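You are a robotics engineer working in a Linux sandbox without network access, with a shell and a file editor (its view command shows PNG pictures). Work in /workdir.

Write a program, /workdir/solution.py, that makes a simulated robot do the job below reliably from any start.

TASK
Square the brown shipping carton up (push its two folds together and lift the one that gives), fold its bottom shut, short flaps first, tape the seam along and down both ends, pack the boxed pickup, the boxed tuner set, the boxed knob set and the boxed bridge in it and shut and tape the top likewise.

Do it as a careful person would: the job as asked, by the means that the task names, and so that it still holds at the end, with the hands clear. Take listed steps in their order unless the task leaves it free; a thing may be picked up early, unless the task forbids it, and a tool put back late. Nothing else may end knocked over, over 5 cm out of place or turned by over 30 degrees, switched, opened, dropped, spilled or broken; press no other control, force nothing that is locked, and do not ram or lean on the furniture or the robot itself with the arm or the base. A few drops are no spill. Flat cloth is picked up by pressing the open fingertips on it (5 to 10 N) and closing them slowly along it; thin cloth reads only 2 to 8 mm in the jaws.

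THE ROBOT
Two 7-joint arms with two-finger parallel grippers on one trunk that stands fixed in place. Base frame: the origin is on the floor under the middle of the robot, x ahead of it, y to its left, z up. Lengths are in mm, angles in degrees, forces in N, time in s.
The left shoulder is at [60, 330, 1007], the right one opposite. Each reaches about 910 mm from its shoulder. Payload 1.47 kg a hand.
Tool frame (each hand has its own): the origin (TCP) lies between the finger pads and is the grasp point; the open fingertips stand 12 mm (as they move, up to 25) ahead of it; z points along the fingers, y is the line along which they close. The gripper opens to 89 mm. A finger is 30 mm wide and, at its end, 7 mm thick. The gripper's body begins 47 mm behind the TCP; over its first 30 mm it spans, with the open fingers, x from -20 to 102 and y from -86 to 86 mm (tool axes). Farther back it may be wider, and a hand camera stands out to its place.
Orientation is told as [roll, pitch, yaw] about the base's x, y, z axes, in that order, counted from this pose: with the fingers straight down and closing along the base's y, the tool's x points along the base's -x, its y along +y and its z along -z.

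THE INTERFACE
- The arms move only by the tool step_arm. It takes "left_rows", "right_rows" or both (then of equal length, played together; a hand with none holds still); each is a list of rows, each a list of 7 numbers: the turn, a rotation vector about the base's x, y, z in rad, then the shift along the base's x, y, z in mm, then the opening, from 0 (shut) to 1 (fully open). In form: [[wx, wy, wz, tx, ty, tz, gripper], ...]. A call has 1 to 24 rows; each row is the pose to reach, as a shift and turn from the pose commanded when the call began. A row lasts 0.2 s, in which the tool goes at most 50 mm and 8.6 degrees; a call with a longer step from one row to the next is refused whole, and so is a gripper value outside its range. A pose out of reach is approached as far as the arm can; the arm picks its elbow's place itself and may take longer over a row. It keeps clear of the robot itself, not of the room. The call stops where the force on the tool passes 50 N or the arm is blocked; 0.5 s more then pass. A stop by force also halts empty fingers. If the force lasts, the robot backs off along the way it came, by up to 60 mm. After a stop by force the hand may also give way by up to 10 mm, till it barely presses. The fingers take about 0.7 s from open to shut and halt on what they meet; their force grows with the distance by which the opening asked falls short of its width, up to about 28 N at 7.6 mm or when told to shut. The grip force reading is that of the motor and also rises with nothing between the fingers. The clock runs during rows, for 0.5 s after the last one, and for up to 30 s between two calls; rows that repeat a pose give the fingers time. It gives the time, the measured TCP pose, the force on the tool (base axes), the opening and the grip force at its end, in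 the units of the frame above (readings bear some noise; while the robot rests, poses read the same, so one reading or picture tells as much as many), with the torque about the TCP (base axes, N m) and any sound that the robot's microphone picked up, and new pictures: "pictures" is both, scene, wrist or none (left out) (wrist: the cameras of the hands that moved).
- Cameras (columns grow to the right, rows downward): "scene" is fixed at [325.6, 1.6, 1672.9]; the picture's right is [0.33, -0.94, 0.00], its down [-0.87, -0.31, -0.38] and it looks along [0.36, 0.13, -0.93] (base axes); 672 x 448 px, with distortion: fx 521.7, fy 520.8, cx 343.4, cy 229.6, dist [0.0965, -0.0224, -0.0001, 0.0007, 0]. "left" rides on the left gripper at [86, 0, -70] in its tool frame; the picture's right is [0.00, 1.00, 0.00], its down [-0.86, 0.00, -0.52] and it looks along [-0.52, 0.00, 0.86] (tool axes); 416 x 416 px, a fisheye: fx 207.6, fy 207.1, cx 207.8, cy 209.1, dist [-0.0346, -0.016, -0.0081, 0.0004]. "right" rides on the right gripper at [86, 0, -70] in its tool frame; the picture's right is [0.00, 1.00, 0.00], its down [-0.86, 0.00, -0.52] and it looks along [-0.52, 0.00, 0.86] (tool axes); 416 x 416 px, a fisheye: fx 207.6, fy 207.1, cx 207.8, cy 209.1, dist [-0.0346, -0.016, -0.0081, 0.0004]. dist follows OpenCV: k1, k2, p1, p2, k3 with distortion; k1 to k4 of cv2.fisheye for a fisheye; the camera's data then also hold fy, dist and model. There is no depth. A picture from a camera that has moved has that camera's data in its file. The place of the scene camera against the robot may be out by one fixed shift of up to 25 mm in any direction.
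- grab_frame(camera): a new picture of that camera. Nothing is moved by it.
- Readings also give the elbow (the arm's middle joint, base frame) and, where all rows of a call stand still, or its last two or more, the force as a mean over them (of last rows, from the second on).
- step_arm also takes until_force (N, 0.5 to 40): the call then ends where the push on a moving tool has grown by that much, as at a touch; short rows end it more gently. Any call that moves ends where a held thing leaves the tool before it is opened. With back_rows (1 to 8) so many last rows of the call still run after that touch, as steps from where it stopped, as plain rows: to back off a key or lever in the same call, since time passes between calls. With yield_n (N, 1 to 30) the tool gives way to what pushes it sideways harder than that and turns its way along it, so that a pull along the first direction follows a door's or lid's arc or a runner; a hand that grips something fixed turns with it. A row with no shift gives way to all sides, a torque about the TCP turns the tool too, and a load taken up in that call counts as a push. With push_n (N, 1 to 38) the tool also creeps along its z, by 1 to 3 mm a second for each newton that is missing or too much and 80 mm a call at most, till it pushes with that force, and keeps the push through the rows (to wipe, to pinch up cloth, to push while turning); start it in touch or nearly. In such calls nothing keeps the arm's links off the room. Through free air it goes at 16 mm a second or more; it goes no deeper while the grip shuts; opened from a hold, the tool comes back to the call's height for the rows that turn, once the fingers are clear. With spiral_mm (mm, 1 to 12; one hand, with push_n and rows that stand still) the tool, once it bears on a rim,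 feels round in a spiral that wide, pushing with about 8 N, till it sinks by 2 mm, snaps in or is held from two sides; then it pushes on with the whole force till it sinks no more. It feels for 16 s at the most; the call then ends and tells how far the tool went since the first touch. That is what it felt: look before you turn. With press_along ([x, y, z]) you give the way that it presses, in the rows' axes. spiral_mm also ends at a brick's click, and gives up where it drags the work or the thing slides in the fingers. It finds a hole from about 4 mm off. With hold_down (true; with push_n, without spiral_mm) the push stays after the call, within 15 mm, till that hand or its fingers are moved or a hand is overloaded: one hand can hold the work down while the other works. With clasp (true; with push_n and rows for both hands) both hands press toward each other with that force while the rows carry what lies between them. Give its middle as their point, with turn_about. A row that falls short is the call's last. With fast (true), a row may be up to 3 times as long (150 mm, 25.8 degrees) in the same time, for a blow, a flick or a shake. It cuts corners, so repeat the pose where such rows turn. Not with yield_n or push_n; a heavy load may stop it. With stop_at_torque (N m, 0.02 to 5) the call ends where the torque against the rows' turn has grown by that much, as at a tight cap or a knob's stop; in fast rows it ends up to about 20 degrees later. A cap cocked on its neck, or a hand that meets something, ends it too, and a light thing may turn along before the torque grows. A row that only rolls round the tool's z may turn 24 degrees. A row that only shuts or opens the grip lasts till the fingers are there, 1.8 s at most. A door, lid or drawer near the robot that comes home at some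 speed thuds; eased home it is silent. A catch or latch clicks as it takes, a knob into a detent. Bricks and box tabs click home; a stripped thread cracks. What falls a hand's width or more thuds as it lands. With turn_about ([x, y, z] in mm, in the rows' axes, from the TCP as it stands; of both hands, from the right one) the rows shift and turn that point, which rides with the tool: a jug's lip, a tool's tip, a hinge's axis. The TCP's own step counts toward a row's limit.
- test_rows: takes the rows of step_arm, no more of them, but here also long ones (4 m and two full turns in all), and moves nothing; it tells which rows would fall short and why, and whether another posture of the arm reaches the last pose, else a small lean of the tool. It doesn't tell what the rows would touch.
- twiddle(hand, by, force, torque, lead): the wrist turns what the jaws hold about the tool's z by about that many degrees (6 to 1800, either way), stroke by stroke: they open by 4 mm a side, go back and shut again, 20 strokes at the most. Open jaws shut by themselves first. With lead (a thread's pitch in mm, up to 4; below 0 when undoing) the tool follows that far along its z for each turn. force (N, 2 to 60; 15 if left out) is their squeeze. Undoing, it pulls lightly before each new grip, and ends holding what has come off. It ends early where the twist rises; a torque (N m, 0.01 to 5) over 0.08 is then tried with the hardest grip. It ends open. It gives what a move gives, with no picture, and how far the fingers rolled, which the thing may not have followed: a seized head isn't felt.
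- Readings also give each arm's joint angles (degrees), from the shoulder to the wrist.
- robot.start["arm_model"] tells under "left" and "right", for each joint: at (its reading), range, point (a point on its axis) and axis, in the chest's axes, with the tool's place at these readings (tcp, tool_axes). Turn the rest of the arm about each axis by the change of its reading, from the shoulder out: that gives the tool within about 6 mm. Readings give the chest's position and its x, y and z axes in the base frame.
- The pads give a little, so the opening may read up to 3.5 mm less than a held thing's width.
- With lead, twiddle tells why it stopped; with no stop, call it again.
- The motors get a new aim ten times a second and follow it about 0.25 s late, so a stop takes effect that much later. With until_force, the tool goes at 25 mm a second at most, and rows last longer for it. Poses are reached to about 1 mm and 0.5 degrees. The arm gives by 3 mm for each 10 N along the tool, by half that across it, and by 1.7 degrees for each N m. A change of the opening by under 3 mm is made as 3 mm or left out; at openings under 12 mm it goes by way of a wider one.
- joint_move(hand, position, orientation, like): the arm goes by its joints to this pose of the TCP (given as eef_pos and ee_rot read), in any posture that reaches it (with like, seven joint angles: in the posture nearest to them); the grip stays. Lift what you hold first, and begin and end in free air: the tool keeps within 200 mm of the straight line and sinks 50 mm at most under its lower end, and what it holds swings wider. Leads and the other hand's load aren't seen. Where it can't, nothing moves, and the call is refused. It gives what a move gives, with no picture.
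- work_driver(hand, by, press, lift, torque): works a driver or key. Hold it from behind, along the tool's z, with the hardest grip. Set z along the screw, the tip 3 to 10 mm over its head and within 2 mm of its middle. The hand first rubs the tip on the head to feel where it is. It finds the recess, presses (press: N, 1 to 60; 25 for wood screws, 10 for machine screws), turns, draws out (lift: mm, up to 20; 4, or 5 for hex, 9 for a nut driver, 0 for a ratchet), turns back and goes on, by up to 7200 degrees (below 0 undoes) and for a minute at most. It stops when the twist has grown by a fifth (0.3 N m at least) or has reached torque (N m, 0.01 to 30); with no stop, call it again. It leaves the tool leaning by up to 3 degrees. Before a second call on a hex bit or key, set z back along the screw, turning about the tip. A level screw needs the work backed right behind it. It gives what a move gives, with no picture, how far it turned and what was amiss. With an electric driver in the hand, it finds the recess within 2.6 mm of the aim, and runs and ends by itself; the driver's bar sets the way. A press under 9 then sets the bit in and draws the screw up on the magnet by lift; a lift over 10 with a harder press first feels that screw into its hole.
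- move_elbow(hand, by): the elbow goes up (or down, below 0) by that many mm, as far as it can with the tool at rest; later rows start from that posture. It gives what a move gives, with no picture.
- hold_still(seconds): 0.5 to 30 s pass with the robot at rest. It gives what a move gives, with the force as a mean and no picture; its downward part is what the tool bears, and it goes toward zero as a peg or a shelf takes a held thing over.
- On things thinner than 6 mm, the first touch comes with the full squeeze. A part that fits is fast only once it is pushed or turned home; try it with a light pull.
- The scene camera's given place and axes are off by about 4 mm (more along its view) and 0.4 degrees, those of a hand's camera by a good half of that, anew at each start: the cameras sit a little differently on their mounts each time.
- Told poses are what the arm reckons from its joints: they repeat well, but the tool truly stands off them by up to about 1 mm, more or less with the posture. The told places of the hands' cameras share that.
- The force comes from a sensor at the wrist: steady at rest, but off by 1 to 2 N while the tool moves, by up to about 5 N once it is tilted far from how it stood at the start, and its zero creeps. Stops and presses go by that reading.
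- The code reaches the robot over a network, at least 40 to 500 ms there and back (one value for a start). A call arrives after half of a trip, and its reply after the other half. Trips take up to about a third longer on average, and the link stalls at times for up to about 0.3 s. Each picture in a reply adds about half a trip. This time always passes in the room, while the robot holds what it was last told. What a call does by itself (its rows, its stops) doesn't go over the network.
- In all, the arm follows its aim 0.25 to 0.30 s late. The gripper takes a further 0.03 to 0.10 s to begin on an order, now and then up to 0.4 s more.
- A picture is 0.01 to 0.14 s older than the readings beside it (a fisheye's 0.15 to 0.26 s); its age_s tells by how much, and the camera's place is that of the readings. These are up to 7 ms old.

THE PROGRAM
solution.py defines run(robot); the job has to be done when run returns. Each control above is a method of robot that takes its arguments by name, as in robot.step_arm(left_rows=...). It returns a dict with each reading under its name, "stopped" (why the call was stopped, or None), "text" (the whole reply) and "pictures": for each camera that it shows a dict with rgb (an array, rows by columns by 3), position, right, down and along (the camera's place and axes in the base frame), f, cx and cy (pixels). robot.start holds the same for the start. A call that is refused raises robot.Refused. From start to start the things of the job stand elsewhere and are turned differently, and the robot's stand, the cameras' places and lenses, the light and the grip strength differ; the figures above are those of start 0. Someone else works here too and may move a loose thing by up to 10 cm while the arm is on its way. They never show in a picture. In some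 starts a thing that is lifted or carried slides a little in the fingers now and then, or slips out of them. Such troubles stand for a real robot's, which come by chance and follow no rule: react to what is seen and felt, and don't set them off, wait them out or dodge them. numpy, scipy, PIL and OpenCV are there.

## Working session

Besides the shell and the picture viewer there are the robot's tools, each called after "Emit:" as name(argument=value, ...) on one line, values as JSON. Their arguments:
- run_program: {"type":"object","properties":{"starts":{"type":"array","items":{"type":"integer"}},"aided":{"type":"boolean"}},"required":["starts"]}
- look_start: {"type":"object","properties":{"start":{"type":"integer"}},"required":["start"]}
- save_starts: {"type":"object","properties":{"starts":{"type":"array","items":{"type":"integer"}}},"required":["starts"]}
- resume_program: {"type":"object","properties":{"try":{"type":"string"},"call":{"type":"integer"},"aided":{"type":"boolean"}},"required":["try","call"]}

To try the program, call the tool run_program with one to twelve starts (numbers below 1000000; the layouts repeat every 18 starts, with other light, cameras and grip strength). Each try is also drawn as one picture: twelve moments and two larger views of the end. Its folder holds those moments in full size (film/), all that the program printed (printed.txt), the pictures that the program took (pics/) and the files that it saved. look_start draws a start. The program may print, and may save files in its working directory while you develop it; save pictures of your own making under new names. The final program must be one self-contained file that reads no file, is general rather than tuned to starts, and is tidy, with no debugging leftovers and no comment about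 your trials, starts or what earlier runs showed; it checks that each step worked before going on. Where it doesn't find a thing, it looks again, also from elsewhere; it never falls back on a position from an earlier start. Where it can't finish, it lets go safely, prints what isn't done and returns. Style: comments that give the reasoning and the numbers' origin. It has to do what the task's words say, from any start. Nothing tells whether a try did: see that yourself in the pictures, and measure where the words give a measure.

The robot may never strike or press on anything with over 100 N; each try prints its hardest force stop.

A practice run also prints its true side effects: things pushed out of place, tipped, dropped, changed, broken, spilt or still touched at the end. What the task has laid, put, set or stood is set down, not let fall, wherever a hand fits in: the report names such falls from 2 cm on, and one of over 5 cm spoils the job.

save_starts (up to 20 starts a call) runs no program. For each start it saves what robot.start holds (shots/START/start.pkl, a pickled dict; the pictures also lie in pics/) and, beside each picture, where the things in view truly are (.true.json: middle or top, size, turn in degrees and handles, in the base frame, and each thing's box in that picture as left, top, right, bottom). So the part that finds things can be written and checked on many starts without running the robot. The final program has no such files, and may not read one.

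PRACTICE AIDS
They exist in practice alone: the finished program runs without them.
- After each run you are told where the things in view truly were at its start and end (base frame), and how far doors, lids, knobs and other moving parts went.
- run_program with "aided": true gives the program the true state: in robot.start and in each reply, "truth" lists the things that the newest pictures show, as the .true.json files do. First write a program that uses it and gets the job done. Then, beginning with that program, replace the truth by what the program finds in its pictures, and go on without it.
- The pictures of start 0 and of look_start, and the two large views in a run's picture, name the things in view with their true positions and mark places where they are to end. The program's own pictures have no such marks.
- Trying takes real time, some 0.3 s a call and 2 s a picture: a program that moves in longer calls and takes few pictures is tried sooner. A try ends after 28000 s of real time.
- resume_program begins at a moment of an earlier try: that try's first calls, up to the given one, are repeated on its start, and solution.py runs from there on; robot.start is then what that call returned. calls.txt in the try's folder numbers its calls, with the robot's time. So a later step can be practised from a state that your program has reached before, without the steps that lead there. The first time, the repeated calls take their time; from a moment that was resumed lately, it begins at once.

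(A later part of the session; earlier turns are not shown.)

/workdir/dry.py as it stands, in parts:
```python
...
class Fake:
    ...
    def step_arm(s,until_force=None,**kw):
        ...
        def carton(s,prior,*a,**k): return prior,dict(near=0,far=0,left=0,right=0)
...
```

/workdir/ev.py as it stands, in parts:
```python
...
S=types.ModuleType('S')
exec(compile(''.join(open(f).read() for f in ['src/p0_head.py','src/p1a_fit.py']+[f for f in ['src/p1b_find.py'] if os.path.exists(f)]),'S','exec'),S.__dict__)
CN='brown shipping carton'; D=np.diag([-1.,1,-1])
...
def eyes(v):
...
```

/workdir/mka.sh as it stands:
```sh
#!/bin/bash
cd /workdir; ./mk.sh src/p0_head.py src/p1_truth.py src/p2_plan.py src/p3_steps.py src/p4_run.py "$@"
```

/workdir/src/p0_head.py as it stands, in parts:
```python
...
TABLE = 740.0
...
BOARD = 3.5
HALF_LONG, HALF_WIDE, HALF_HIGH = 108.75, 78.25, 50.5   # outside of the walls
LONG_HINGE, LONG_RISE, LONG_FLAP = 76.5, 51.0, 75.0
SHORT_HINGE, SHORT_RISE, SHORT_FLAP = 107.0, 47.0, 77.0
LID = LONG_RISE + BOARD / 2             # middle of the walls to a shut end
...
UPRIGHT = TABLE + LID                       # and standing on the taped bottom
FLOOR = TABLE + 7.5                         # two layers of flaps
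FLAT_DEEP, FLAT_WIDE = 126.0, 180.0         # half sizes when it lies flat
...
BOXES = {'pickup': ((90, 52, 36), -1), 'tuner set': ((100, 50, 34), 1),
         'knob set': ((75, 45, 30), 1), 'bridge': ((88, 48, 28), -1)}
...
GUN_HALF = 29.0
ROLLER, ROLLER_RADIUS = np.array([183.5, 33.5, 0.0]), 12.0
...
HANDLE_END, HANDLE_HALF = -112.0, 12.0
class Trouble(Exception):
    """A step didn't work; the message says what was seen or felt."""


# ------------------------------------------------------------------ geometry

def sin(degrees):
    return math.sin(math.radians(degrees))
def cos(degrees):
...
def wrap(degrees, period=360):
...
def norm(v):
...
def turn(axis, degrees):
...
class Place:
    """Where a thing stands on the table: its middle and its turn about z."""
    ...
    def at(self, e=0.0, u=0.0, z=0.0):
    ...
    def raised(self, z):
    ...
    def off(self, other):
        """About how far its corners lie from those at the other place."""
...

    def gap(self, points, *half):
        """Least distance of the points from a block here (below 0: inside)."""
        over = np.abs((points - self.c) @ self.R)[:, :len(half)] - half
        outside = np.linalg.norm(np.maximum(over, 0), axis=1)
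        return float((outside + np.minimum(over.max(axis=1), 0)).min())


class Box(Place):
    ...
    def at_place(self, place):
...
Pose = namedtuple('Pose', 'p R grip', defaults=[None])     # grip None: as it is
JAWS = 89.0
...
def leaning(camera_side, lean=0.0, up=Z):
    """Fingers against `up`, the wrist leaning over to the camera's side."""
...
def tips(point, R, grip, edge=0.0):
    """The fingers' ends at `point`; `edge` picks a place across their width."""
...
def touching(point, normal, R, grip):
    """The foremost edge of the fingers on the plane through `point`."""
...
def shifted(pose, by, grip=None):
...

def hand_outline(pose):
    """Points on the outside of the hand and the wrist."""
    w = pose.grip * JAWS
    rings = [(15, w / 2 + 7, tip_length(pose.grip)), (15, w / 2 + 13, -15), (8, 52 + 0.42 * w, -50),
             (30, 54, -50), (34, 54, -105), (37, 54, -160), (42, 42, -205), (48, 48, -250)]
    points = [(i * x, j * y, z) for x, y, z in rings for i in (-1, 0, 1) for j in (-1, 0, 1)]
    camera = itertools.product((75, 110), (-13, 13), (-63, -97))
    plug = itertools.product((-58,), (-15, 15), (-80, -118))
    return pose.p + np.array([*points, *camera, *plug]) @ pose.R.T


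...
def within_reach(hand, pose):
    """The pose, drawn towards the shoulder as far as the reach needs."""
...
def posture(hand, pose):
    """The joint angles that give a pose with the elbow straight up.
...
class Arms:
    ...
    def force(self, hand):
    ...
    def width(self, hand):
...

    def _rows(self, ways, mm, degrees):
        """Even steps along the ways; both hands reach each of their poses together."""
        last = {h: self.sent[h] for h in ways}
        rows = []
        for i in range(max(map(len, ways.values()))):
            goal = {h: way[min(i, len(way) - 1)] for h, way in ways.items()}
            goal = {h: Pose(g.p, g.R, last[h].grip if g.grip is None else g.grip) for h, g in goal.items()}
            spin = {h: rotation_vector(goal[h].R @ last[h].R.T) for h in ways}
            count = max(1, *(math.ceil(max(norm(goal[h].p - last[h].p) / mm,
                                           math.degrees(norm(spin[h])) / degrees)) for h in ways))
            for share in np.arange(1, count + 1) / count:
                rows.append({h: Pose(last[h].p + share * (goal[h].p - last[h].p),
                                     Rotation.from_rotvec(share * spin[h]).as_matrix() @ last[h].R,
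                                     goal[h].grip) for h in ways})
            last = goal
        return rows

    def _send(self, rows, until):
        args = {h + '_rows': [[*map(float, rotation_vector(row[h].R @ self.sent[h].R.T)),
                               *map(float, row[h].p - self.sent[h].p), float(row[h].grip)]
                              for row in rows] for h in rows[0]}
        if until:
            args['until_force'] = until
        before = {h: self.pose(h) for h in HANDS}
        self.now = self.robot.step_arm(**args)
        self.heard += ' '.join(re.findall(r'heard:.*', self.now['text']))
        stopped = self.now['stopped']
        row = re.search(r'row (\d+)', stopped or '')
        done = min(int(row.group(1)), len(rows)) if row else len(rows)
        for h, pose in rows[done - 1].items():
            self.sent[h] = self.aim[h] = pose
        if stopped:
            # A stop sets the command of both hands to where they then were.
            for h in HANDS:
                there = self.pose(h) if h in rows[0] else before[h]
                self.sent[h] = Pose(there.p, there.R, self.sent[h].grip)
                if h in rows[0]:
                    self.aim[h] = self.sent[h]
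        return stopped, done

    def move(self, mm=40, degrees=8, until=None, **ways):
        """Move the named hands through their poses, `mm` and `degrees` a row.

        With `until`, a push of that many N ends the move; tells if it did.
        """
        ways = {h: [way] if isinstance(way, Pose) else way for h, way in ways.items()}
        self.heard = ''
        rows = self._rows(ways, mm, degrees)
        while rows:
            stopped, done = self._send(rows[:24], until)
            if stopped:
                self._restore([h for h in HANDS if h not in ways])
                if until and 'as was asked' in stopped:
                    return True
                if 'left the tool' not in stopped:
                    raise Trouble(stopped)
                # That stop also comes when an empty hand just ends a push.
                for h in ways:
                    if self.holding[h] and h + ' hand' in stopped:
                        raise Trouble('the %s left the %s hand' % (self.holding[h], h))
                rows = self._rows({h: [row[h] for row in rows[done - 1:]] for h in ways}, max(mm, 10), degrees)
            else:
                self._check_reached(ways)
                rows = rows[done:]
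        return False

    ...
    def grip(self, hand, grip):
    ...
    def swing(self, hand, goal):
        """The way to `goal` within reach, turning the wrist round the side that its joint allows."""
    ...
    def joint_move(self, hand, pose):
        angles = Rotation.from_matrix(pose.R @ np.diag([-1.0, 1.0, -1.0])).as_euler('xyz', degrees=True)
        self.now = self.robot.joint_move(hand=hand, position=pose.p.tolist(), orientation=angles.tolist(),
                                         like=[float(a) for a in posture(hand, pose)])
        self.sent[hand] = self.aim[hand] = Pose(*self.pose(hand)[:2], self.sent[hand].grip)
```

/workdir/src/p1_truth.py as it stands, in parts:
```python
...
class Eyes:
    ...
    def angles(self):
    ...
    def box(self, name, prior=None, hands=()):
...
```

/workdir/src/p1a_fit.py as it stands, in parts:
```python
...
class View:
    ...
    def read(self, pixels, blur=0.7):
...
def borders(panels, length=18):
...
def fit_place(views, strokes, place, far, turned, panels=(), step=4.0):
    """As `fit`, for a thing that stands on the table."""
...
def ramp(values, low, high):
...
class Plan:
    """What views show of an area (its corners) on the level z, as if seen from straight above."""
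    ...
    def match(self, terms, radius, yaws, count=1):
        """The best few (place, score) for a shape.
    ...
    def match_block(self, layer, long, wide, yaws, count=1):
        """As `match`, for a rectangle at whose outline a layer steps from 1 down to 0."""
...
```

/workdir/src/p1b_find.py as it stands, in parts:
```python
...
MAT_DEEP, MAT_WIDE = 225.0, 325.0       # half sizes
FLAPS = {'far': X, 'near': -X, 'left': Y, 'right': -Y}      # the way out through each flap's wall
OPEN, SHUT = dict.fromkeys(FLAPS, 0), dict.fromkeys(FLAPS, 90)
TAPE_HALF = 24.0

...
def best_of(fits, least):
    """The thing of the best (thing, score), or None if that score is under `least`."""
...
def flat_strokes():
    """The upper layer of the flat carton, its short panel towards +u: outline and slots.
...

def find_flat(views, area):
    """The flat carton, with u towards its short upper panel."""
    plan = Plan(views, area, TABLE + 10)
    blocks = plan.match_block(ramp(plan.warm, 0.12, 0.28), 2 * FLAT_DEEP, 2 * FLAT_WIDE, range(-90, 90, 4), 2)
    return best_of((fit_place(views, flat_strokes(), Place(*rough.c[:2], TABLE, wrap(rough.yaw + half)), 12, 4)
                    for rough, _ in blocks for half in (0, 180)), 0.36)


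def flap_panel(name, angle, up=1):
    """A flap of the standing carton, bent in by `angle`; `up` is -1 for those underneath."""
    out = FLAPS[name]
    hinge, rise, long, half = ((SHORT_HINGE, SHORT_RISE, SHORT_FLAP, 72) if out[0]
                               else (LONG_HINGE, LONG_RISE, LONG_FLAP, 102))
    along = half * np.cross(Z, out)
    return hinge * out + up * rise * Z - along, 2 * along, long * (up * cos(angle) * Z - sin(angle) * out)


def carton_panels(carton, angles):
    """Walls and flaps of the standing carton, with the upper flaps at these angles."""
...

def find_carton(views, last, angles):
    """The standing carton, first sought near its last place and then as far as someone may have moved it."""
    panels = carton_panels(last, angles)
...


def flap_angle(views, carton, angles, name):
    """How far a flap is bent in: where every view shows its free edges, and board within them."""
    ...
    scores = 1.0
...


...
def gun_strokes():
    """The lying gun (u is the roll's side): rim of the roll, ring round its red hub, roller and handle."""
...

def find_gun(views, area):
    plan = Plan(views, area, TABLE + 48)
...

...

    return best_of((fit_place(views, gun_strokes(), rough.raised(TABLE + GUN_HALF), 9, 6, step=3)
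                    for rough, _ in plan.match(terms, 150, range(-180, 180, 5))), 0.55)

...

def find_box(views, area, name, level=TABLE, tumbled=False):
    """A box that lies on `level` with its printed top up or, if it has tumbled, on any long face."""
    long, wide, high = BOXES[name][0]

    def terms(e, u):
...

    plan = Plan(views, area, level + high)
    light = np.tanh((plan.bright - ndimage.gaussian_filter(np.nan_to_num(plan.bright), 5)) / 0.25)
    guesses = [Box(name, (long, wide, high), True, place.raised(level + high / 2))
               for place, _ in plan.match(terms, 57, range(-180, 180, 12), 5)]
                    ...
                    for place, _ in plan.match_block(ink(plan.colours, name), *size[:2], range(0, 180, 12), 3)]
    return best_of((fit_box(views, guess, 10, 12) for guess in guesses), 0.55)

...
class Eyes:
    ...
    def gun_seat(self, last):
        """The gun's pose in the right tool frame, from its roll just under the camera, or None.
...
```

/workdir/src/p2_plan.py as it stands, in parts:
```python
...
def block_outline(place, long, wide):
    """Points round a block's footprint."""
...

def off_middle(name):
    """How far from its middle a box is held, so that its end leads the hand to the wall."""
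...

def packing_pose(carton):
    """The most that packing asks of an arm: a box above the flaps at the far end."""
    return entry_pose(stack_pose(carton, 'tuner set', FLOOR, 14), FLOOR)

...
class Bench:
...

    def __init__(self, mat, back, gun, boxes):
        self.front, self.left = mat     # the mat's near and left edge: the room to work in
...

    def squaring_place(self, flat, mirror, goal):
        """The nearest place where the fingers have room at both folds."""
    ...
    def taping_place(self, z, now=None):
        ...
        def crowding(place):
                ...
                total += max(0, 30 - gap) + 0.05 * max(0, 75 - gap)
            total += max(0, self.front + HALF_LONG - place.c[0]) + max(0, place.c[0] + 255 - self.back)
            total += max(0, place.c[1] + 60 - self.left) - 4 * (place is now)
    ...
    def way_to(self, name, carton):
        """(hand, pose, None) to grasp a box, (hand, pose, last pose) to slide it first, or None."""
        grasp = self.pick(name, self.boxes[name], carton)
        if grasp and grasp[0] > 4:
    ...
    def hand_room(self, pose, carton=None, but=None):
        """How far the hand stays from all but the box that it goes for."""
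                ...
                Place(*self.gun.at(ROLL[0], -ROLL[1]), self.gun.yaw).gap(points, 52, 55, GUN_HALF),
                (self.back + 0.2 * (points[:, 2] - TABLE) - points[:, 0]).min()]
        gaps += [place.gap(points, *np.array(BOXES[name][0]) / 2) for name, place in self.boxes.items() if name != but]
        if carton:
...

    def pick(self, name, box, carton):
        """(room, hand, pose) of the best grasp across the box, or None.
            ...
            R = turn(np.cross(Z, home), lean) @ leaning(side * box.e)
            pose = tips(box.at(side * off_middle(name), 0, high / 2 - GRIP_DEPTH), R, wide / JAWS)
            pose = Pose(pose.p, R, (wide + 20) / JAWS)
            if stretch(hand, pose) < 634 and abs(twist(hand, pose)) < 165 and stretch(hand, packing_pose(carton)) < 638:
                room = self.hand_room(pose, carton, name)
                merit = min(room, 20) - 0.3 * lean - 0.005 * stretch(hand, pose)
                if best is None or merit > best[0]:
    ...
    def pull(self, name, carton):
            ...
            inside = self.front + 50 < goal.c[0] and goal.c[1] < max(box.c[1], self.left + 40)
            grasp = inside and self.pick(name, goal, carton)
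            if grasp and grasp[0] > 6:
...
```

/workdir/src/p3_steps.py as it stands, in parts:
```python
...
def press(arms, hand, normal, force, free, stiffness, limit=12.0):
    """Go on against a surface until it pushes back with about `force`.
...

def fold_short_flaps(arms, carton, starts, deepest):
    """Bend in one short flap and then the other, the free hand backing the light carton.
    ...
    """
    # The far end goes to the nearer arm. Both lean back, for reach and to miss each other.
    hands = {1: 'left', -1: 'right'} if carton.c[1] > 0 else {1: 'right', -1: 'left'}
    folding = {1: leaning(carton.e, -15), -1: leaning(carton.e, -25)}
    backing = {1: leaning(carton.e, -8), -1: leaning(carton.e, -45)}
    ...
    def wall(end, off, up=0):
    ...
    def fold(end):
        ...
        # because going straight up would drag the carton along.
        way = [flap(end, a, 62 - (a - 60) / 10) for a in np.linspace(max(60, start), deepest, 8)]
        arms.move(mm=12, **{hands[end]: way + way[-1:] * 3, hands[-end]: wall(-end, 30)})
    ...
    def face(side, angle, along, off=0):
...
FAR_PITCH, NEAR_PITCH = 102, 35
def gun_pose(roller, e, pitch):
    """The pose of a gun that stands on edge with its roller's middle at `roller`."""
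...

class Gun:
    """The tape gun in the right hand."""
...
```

```bash
cd /workdir && cp -r src src_old && python3 - <<'E'
import re
def sub(s,a,b,n=1):
    assert s.count(a)>=1,a
    return s.replace(a,b) if n==0 else s.replace(a,b,n)
# ---------------- head
s=open('src/p0_head.py').read()
s=sub(s,'''    """A step didn't work; the message says what was seen or felt."""
''','''    """A step didn't work; the message says what was seen or felt."""


class Dropped(Trouble):
    """A held thing left the fingers."""
''')
s=sub(s,'''    def gap(self, points''','''    def corners(self, *half):
        return self.c + np.array(list(itertools.product(*((-h, h) for h in half)))) @ self.R.T

    def gap(self, points''')
s=sub(s,'''def hand_outline(pose):''','''def moved_with(pose, old, new):
    """A pose planned for a thing at `old`, for the same thing at `new`."""
    R = turn(Z, wrap(new.yaw - old.yaw, 180))
    return Pose(new.c + R @ (pose.p - old.c), R @ pose.R, pose.grip)


def hand_outline(pose):''')
s=sub(s,'''                    if self.holding[h] and h + ' hand' in stopped:
                        raise Trouble('the %s left the %s hand' % (self.holding[h], h))''','''                    if self.holding[h] and h + ' hand' in stopped:
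                        thing, self.holding[h] = self.holding[h], None
                        raise Dropped('the %s left the %s hand' % (thing, h))''')
s=sub(s,'''        self.now = self.robot.step_arm(**args)
''','''        self._call(self.robot.step_arm, **args)
''')
s=sub(s,'''    def _rows(self, ways''','''    def _call(self, control, **args):
        try:
            self.now = control(**args)
        except self.robot.Refused as refusal:
            raise Trouble('refused: %s' % refusal) from refusal

    def _rows(self, ways''')
s=sub(s,'''        self.now = self.robot.joint_move(hand=hand, position=pose.p.tolist(), orientation=angles.tolist(),
                                         like=[float(a) for a in posture(hand, pose)])''','''        self._call(self.robot.joint_move, hand=hand, position=pose.p.tolist(), orientation=angles.tolist(),
                   like=[float(a) for a in posture(hand, pose)])''')
s=sub(s,"self.sent[hand] = self.aim[hand] = Pose(*self.pose(hand)[:2], self.sent[hand].grip)","self.sent[hand] = self.aim[hand] = self.pose(hand)._replace(grip=self.sent[hand].grip)")
open('src/p0_head.py','w').write(s)

# ---------------- find
s=open('src/p1b_find.py').read()
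s=sub(s,"OPEN, SHUT = dict.fromkeys(FLAPS, 0), dict.fromkeys(FLAPS, 90)\n","""# How far the upper flaps stand bent in: at first, with the short ones creased, with all creased, and taped.
OPEN, HALF_FOLDED, FOLDED, SHUT = (dict(zip(FLAPS, (short, short, long, long)))
                                   for short, long in ((0, 0), (60, 0), (88, 48), (90, 90)))
""")
a=s.index('def find_flat('); b=s.index('def flap_panel')
s=s[:a]+'''def find_flat(views, area, last=None):
    """The flat carton, with u towards its short upper panel."""
    plan = Plan(views, area, TABLE + 10)
    blocks = plan.match_block(ramp(plan.warm, 0.12, 0.28), 2 * FLAT_DEEP, 2 * FLAT_WIDE, range(-90, 90, 4), 2)
    guesses = [Place(*rough.c[:2], TABLE, wrap(rough.yaw + half)) for rough, _ in blocks for half in (0, 180)]
    return best_of((fit_place(views, flat_strokes(), guess, 12, 4) for guess in guesses + [last] if guess), 0.38)


'''+s[b:]
a=s.index('def find_carton('); b=s.index('def flap_angle')
s=s[:a]+'''def find_carton(views, last, states):
    """(place, state) of the standing carton, its flaps being about as in one of these states.

    Shifted along a wall, half of the edges still match. So it is not only sought
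    near its last place but also, more coarsely, as far as someone may have moved it.
    """
    fits = []
    for state in states:
        panels = carton_panels(last, state)
        rough, _ = fit_place(views, borders(panels, 45), last, 110, 16, panels, step=9)
        for guess in (last, rough) if rough.off(last) > 10 else (last,):
            place, score = fit_place(views, borders(panels), guess, 16, 6, panels)
            fits.append(((place, state), score))
    return best_of(fits, 0.28)


'''+s[b:]
s=sub(s,'def find_gun(views, area):','def find_gun(views, area, last=None):')
s=sub(s,'''    return best_of((fit_place(views, gun_strokes(), rough.raised(TABLE + GUN_HALF), 9, 6, step=3)
                    for rough, _ in plan.match(terms, 150, range(-180, 180, 5))), 0.55)''','''    guesses = [rough.raised(TABLE + GUN_HALF) for rough, _ in plan.match(terms, 150, range(-180, 180, 5))]
    return best_of((fit_place(views, gun_strokes(), guess, 9, 6, step=3) for guess in guesses + [last] if guess), 0.58)''')
s=sub(s,'''def find_box(views, area, name, level=TABLE, tumbled=False):
    """A box that lies on `level` with its printed top up or, if it has tumbled, on any long face."""''','''def find_box(views, area, name, last=None, tumbled=False):
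    """A box that lies with its printed top up or, if it may have tumbled, on any long face."""''')
s=s.replace("Plan(views, area, level + ","Plan(views, area, TABLE + ").replace("place.raised(level + ","place.raised(TABLE + ")
s=sub(s,"for guess in guesses), 0.55)","for guess in guesses + [last] if guess), 0.55)")
s+='''
    def box_seat(self, view, hand, expected):
        """Where a held box is, if it has clearly slid from where it was grasped; else `expected`."""
        ...
'''*0
open('src/p1b_find.py','w').write(s)

# ---------------- plan
s=open('src/p2_plan.py').read()
a=s.index('def off_middle'); b=s.index('def packing_pose')
s=s[:a]+s[b:]
s=sub(s,"stack_pose(carton, 'tuner set', FLOOR, 14)","stack_pose(carton, *BOXES['tuner set'], FLOOR, 14)")
a=s.index('    def __init__(self, mat'); b=s.index('    def squaring_place')
s=s[:a]+'''    def __init__(self, mat, leaflet):
        # The table ends 25 mm before the mat and 20 to its right; to its left lie loose guitar parts.
        self.front, self.left = mat.c[0] - MAT_DEEP, mat.c[1] + MAT_WIDE
        self.area = (self.front - 25, mat.c[1] - MAT_WIDE - 20), (leaflet.c[0] + 30, self.left + 170)
        self.leaflet = leaflet
        self.gun, self.boxes = None, dict.fromkeys(BOXES)       # the boxes that are still to be packed

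    def before_leaflet(self, points):
        """The room between points and the leaflet, which leans back."""
        return np.min((self.leaflet.c - points) @ (self.leaflet.e - 0.2 * Z))

    def box_outlines(self, but=None):
        return [block_outline(box, *box.size[:2]) for name, box in self.boxes.items() if name != but]

'''+s[b:]
s=sub(s,"max(0, place.c[0] + 255 - self.back)","max(0, 255 - self.before_leaflet(place.raised(TABLE).c))")
s=sub(s,"(self.back + 0.2 * (points[:, 2] - TABLE) - points[:, 0]).min()]","self.before_leaflet(points)]")
s=sub(s,"[place.gap(points, *np.array(BOXES[name][0]) / 2) for name, place in self.boxes.items() if name != but]","[box.gap(points, *box.size / 2) for name, box in self.boxes.items() if name != but]")
s=sub(s,"grasp = self.pick(name, self.boxes[name], carton)","grasp = self.pick(self.boxes[name], carton)")
s=sub(s,"def pick(self, name, box, carton):","def pick(self, box, carton):")
s=sub(s,"        long, wide, high = BOXES[name][0]\n        best = None","        long, wide, high = box.size\n        best = None")
s=sub(s,"box.at(side * off_middle(name), 0,","box.at(side * (HAND_BACK - long / 2), 0,")
s=sub(s,"room = self.hand_room(pose, carton, name)\n                merit","room = self.hand_room(pose, carton, box.name)\n                merit")
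s=sub(s,"        long, wide, high = BOXES[name][0]\n        others","        long, wide, high = box.size\n        others")
s=sub(s,"self.pick(name, goal, carton)","self.pick(box.at_place(goal), carton)")
open('src/p2_plan.py','w').write(s)

# ---------------- steps
s=open('src/p3_steps.py').read()
s=sub(s,'''def fold_short_flaps(arms, carton, starts, deepest):''','''def end_hands(carton):
    """The hand for each end of the carton: the far one goes to the nearer arm."""
    return {1: 'left', -1: 'right'} if carton.c[1] > 0 else {1: 'right', -1: 'left'}


def fold_short_flaps(arms, carton, starts, deepest):''')
s=sub(s,'''    # The far end goes to the nearer arm. Both lean back, for reach and to miss each other.
    hands = {1: 'left', -1: 'right'} if carton.c[1] > 0 else {1: 'right', -1: 'left'}
''','''    hands = end_hands(carton)
    # Both lean back, for reach and to miss each other.
''')
s=sub(s,"np.linspace(max(60, start), deepest, 8)","np.linspace(max(60, start), deepest[end], 8)")
a=s.index('class Gun:')
s=s[:a]+'''def gun_grasp(place):
    return Pose(place.c + 2 * Z, leaning(place.e), 0.55)


class Gun:
    """The tape gun, from when the right hand takes it until it is put back."""

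    def __init__(self, arms, eyes):
        self.arms, self.eyes = arms, eyes
        self.home = self.seat = None        # where it belongs, and its pose in the tool frame

    def move(self, poses, **speed):
        """Move the gun, rather than the hand, through the poses."""
        turns = [pose.R @ self.seat.R.T for pose in poses]
        self.arms.move(right=[Pose(pose.p - R @ self.seat.p, R) for pose, R in zip(poses, turns)], **speed)

    def check_seat(self, most=math.inf):
        """See how it now sits in the jaws; its roller may have strayed by `most` mm."""
        seat = self.eyes.gun_seat(self.seat)
        self.seat = seat or self.seat
        strayed = norm(self.seat.p + self.seat.R @ ROLLER - ROLLER) if seat else math.inf
        if strayed > most:
            raise Trouble('the gun has slid in the jaws')

    @staticmethod
    def rolling_up(place):
        """From lying to upright. Lifted flat, its weight would swing it down in the
        jaws, so it is first rolled up on the table over the rim of its roller."""
        pivot = place.at(0, -ROLLER[1] - ROLLER_RADIUS, -GUN_HALF - 2)
        rolled = [Pose(pivot + turn(place.e, a) @ (place.c - pivot), turn(place.e, a) @ leaning(place.e))
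                  for a in (0, 5, 15, 25, 35, 45, 55, 70)]
        return rolled[:-1] + [Pose(rolled[-2].p + 30 * Z, rolled[-1].R), gun_pose(place.at(150, -10, 90), place.e, 30)]

    def take(self, place):
        arms = self.arms
        if arms.move(mm=5, until=6, right=gun_grasp(place)):
            raise Trouble('the fingers came down on the gun')
        arms.grip('right', 0.0)
        if abs(arms.width('right') - 2 * HANDLE_HALF + 2) > 3:
            arms.grip('right', 0.55)
            raise Trouble("the jaws did not find the gun's handle")
        arms.holding['right'] = 'gun'
        self.seat = Pose(2 * Z, np.eye(3))
        self.move(self.rolling_up(place)[1:], mm=25, degrees=5)

    def put_back(self):
        way = self.rolling_up(self.home)[::-1]
        self.move([shifted(way[0], 60 * Z), way[0]])
        self.check_seat()
        self.move(way[1:], mm=20, degrees=5)
        self.arms.holding['right'] = None
        self.arms.grip('right', 0.55)
        self.arms.move(right=shifted(self.arms.aim['right'], 120 * Z))

    def lift_off(self, carton):
        """From anywhere along the strip: off the wall, up, and away to the right."""
        hand = self.arms.aim['right']
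        along, _, up = (hand.p + hand.R @ (self.seat.p + self.seat.R @ ROLLER) - carton.c) @ carton.R
        clear = shifted(hand, 18 * np.sign(along) * (abs(along) > HALF_LONG - 10) * carton.e)
        above = within_reach('right', shifted(clear, max(0, LID + 60 - up) * Z))
        self.arms.move(mm=6, right=clear)
        self.arms.move(mm=30, right=[above, shifted(above, -150 * carton.u + 40 * (along < 0) * carton.e)])

    def tape(self, carton):
        """One strip: up the far wall, along the seam, down the near wall, cut."""
        arms, e = self.arms, carton.e
        error = np.zeros(3)     # what the roller felt: where the carton is, against where it was seen

        def roller(along, up, pitch, facing, force):
            """The roller on the carton at (along, up), where its surface is turned by
            `facing` from the far wall's (0) over the top's (90) to the near wall's (180)."""
            normal = cos(facing) * e + sin(facing) * Z
            pose = gun_pose(carton.at(along, 0, up) + ROLLER_RADIUS * normal + error, e, pitch)
            # Arm and grip give at the roller: 1.6 N/mm along the gun and 0.59 across
            # it, and the gun's own weight lowers it by up to 3 mm.
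            x, y = pose.R[:, 0], pose.R[:, 1]
            return shifted(pose, -force * (x * (normal @ x) / 1.6 + y * (normal @ y) / 0.59) - 3 * cos(pitch) * y)

        def feel(facing, pitch, force):
            """Press on with this force. On the top that corrects the height, elsewhere the place along the seam."""
            normal = cos(facing) * e + sin(facing) * Z
            across = sin(pitch + facing) ** 2
            gone = press(arms, 'right', normal, force, free, 1 / (across / 0.59 + (1 - across) / 1.6))
            error[:] -= gone * (Z if facing == 90 else e / cos(facing))
            return abs(gone)

        def round_near_edge(*facings):
            return [roller(1 - HALF_LONG, top, 45 - facing / 18, facing, 5) for facing in facings]

        def behind(aside, height):
            return touching(carton.at(50, aside, top + height), Z, leaning(carton.u, 30), 0.6)

        top, foot = LID, LID - 50
        self.move([gun_pose(carton.at(150, -120, top + 10), e, 75), gun_pose(carton.at(140, -20, top), e, 95)],
                  mm=30, degrees=6)
        self.check_seat(18)
        self.move([roller(HALF_LONG + 14, foot, FAR_PITCH, 0, 0)], mm=20)
        self.check_seat(18)
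        free = arms.force('right')
        self.move([roller(HALF_LONG, foot, FAR_PITCH, 0, 4.5)], mm=4)
        feel(0, FAR_PITCH, 4.5)
        self.move([roller(HALF_LONG, top - 8, 100, 0, 4.5)], mm=8)
        if 'rip' not in arms.heard:
            raise Trouble('no tape came off the roll')
        self.move([roller(HALF_LONG, top - 2, 100, 0, 4.5)]
                  + [roller(HALF_LONG - 1, top, 100 - f / 3, f, 4.5 + f / 45) for f in range(15, 91, 15)]
                  + [roller(35, top, 64, 90, 6.5)], mm=8, degrees=4)
        self.check_seat(45)
        feel(90, 64, 6.5)
        # The tape now holds the flaps. The left hand makes way for the gun and then
        # holds the carton behind it, on the seam, so that the roller can't turn it.
        held = arms.aim['left']
        arms.move(left=[shifted(held, 40 * Z + 20 * carton.u), shifted(held, 50 * Z + 110 * carton.u), behind(130, 50)])
        self.move([roller(-30, top, 52, 90, 6), roller(-90, top, 42, 90, 5.5)], mm=10, degrees=4)
        arms.move(left=[behind(8, 30), behind(8, 12)])
        unloaded = arms.force('left')
        arms.move(mm=5, left=behind(8, -6))
        press(arms, 'left', Z, 15, unloaded, 2.5)
        feel(90, 42, 5.5)
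        # If the edge is a few mm nearer than thought, the roller hangs on it and then jumps
        # off it, which leaves the tape loose. So the edge is felt half way round.
        self.move(round_near_edge(90, 105, 120, 135), mm=5, degrees=4)
        feel(135, 37.5, 5)
        self.move(round_near_edge(150, 165, 180), mm=5, degrees=4)
        for _ in range(3):      # again, if the roller was found off the wall at the foot
            self.move([roller(-HALF_LONG, top - 10, NEAR_PITCH, 180, 5)], mm=6)
            feel(180, NEAR_PITCH, 5)
            self.move([roller(-HALF_LONG, foot, NEAR_PITCH, 180, 5)], mm=6)
            if feel(180, NEAR_PITCH, 5) < 3:
                break
        for pitch in (48, 55, 60, 65):
            self.move([roller(-HALF_LONG, foot, pitch, 180, 5)], degrees=3)
            if 'snap' in arms.heard:
                break
        else:
            raise Trouble('the blade did not cut the tape')
        self.lift_off(carton)
        arms.move(left=behind(60, 80))


# ------------------------------------------------------------------ the boxes

GRIP_DEPTH = 15     # the knuckles of a hand that sets a box on the floor are then level with the hinges
HAND_BACK = 60      # a box's end sticks out this far behind the fingers, just beyond the hand's back
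INSIDE_LONG = HALF_LONG - BOARD
CEILING = UPRIGHT + SHORT_RISE - BOARD / 2      # the underside of the shut short flaps
CARRY_HEIGHT = 1000.0


def slide_box(arms, hand, first, last):
    """Press on a box's top and take it along."""
    free = arms.force(hand)
    arms.move(mm=5, **{hand: shifted(first, -2 * Z)})
    press(arms, hand, Z, 6, free, 2.2)
    arms.move(mm=12, **{hand: shifted(arms.aim[hand], last.p - first.p)})
    arms.move(**{hand: [shifted(last, 20 * Z), over(hand, last)]})


def over(hand, pose, height=CARRY_HEIGHT):
    return within_reach(hand, shifted(pose, (height - pose.p[2]) * Z))


def grasp_box(arms, hand, box, grasp):
    wide = box.size[1]
    if arms.move(mm=5, until=5, **{hand: grasp}):
        raise Trouble('the fingers came down on the ' + box.name)
    arms.grip(hand, (wide - 5.5) / JAWS)        # about 20 N, which spares the thin card
    if abs(arms.width(hand) - wide) > 3.5:
        arms.grip(hand, grasp.grip)
        raise Trouble('the jaws did not find the ' + box.name)
    arms.holding[hand] = box.name
    lifted = Pose(grasp.p, grasp.R)
    arms.move(mm=25, **{hand: [shifted(lifted, 60 * Z), over(hand, lifted)]})


def return_box(arms, hand, grasp):
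    """Set a held box down where it was taken."""
    held = Pose(grasp.p, grasp.R)
    arms.move(**{hand: over(hand, arms.aim[hand])})
    arms.move(**{hand: arms.swing(hand, over(hand, held)) + [shifted(held, 40 * Z)]})
    arms.move(mm=5, until=5, **{hand: shifted(held, -3 * Z)})
    arms.holding[hand] = None
    arms.grip(hand, grasp.grip)


def stack_pose(carton, size, end, level, gap, back=HAND_BACK):
    """The hand's pose that sets a box on `level`, `gap` from the wall at that end.

    The camera is over the carton's middle. Between the rigid walls the knuckles
    let the jaws open to 54 mm, and to 57 with the hand 14 degrees askew, which
    the 52 mm pickup needs to come free.
    """
    _, wide, high = size
    skew = 14 if wide > 51 else 0
    point = carton.at(end * (INSIDE_LONG - gap - back * cos(skew) - wide / 2 * sin(skew)))
    point[2] = level + high - GRIP_DEPTH
    R = leaning(turn(Z, skew) @ (-end * carton.e))
    return Pose(tips(point, R, wide / JAWS).p, R)


def entry_pose(seat, level):
    """Over the seat, with the box 12 mm above the open flaps."""
    return shifted(seat, (UPRIGHT + LONG_RISE + LONG_FLAP + 12 - level) * Z)


def set_box(arms, hand, box, carton, end, level, back, slack):
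    """Lower the box until it is borne, at most `slack` over `level`, and let go. Tells on what level it rests."""
    wide = box.size[1]
    clear = stack_pose(carton, box.size, end, level, 14, back)
    # The two lower boxes leave 10 mm between them only if each lies against its end
    # wall. So each is moved up to the wall, which at worst pushes the carton a little.
    seat = stack_pose(carton, box.size, end, level, -2 if level < FLOOR + 10 else 5, back)
    arms.move(mm=20, **{hand: entry_pose(clear, level)})
    if not arms.move(mm=8, until=6, **{hand: shifted(clear, max(FLOOR + 50 - level, 15) * Z)}):
        arms.move(mm=5, **{hand: shifted(seat, max(FLOOR + 46 - level, 12) * Z)})
        arms.move(mm=5, until=6, **{hand: shifted(seat, -12 * Z)})
    short = arms.pose(hand).p[2] - seat.p[2]
    if short > slack:
        arms.move(mm=15, **{hand: entry_pose(arms.aim[hand], level + short)})
        raise Trouble('the %s met something %.0f mm over its place' % (box.name, short))
    arms.holding[hand] = None
    arms.grip(hand, (wide + 3.3) / JAWS)
    arms.move(mm=8, **{hand: shifted(arms.aim[hand], 24 * Z)})
    # Once the fingers are over the box they shut, which draws the knuckles in from the flaps.
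    arms.grip(hand, min(0.3, (wide - 8) / JAWS))
    if arms.width(hand) > wide - 5:
        arms.holding[hand] = box.name
        raise Trouble('the %s came up with the fingers' % box.name)
    arms.move(mm=20, **{hand: [shifted(arms.aim[hand], -14 * end * carton.e + 20 * Z), over(hand, clear)]})
    # Up to 14 mm come from the box sitting lower in the jaws, not from what it rests on.
    return level + short * (short > 14)
'''
open('src/p3_steps.py','w').write(s)
E
grep -n "def hand\b" -A3 src_old/p3_steps.py; python3 - <<'E'
import numpy as np
# old grasp: R = leaning(e) ; p = c - R@(0,0,2) = c + 2Z
print('ok')
E
```

```text
305:    def hand(self, pose):
306-        R = pose.R @ self.seat.R.T
307-        return Pose(pose.p - R @ self.seat.p, R)
308-
ok
```

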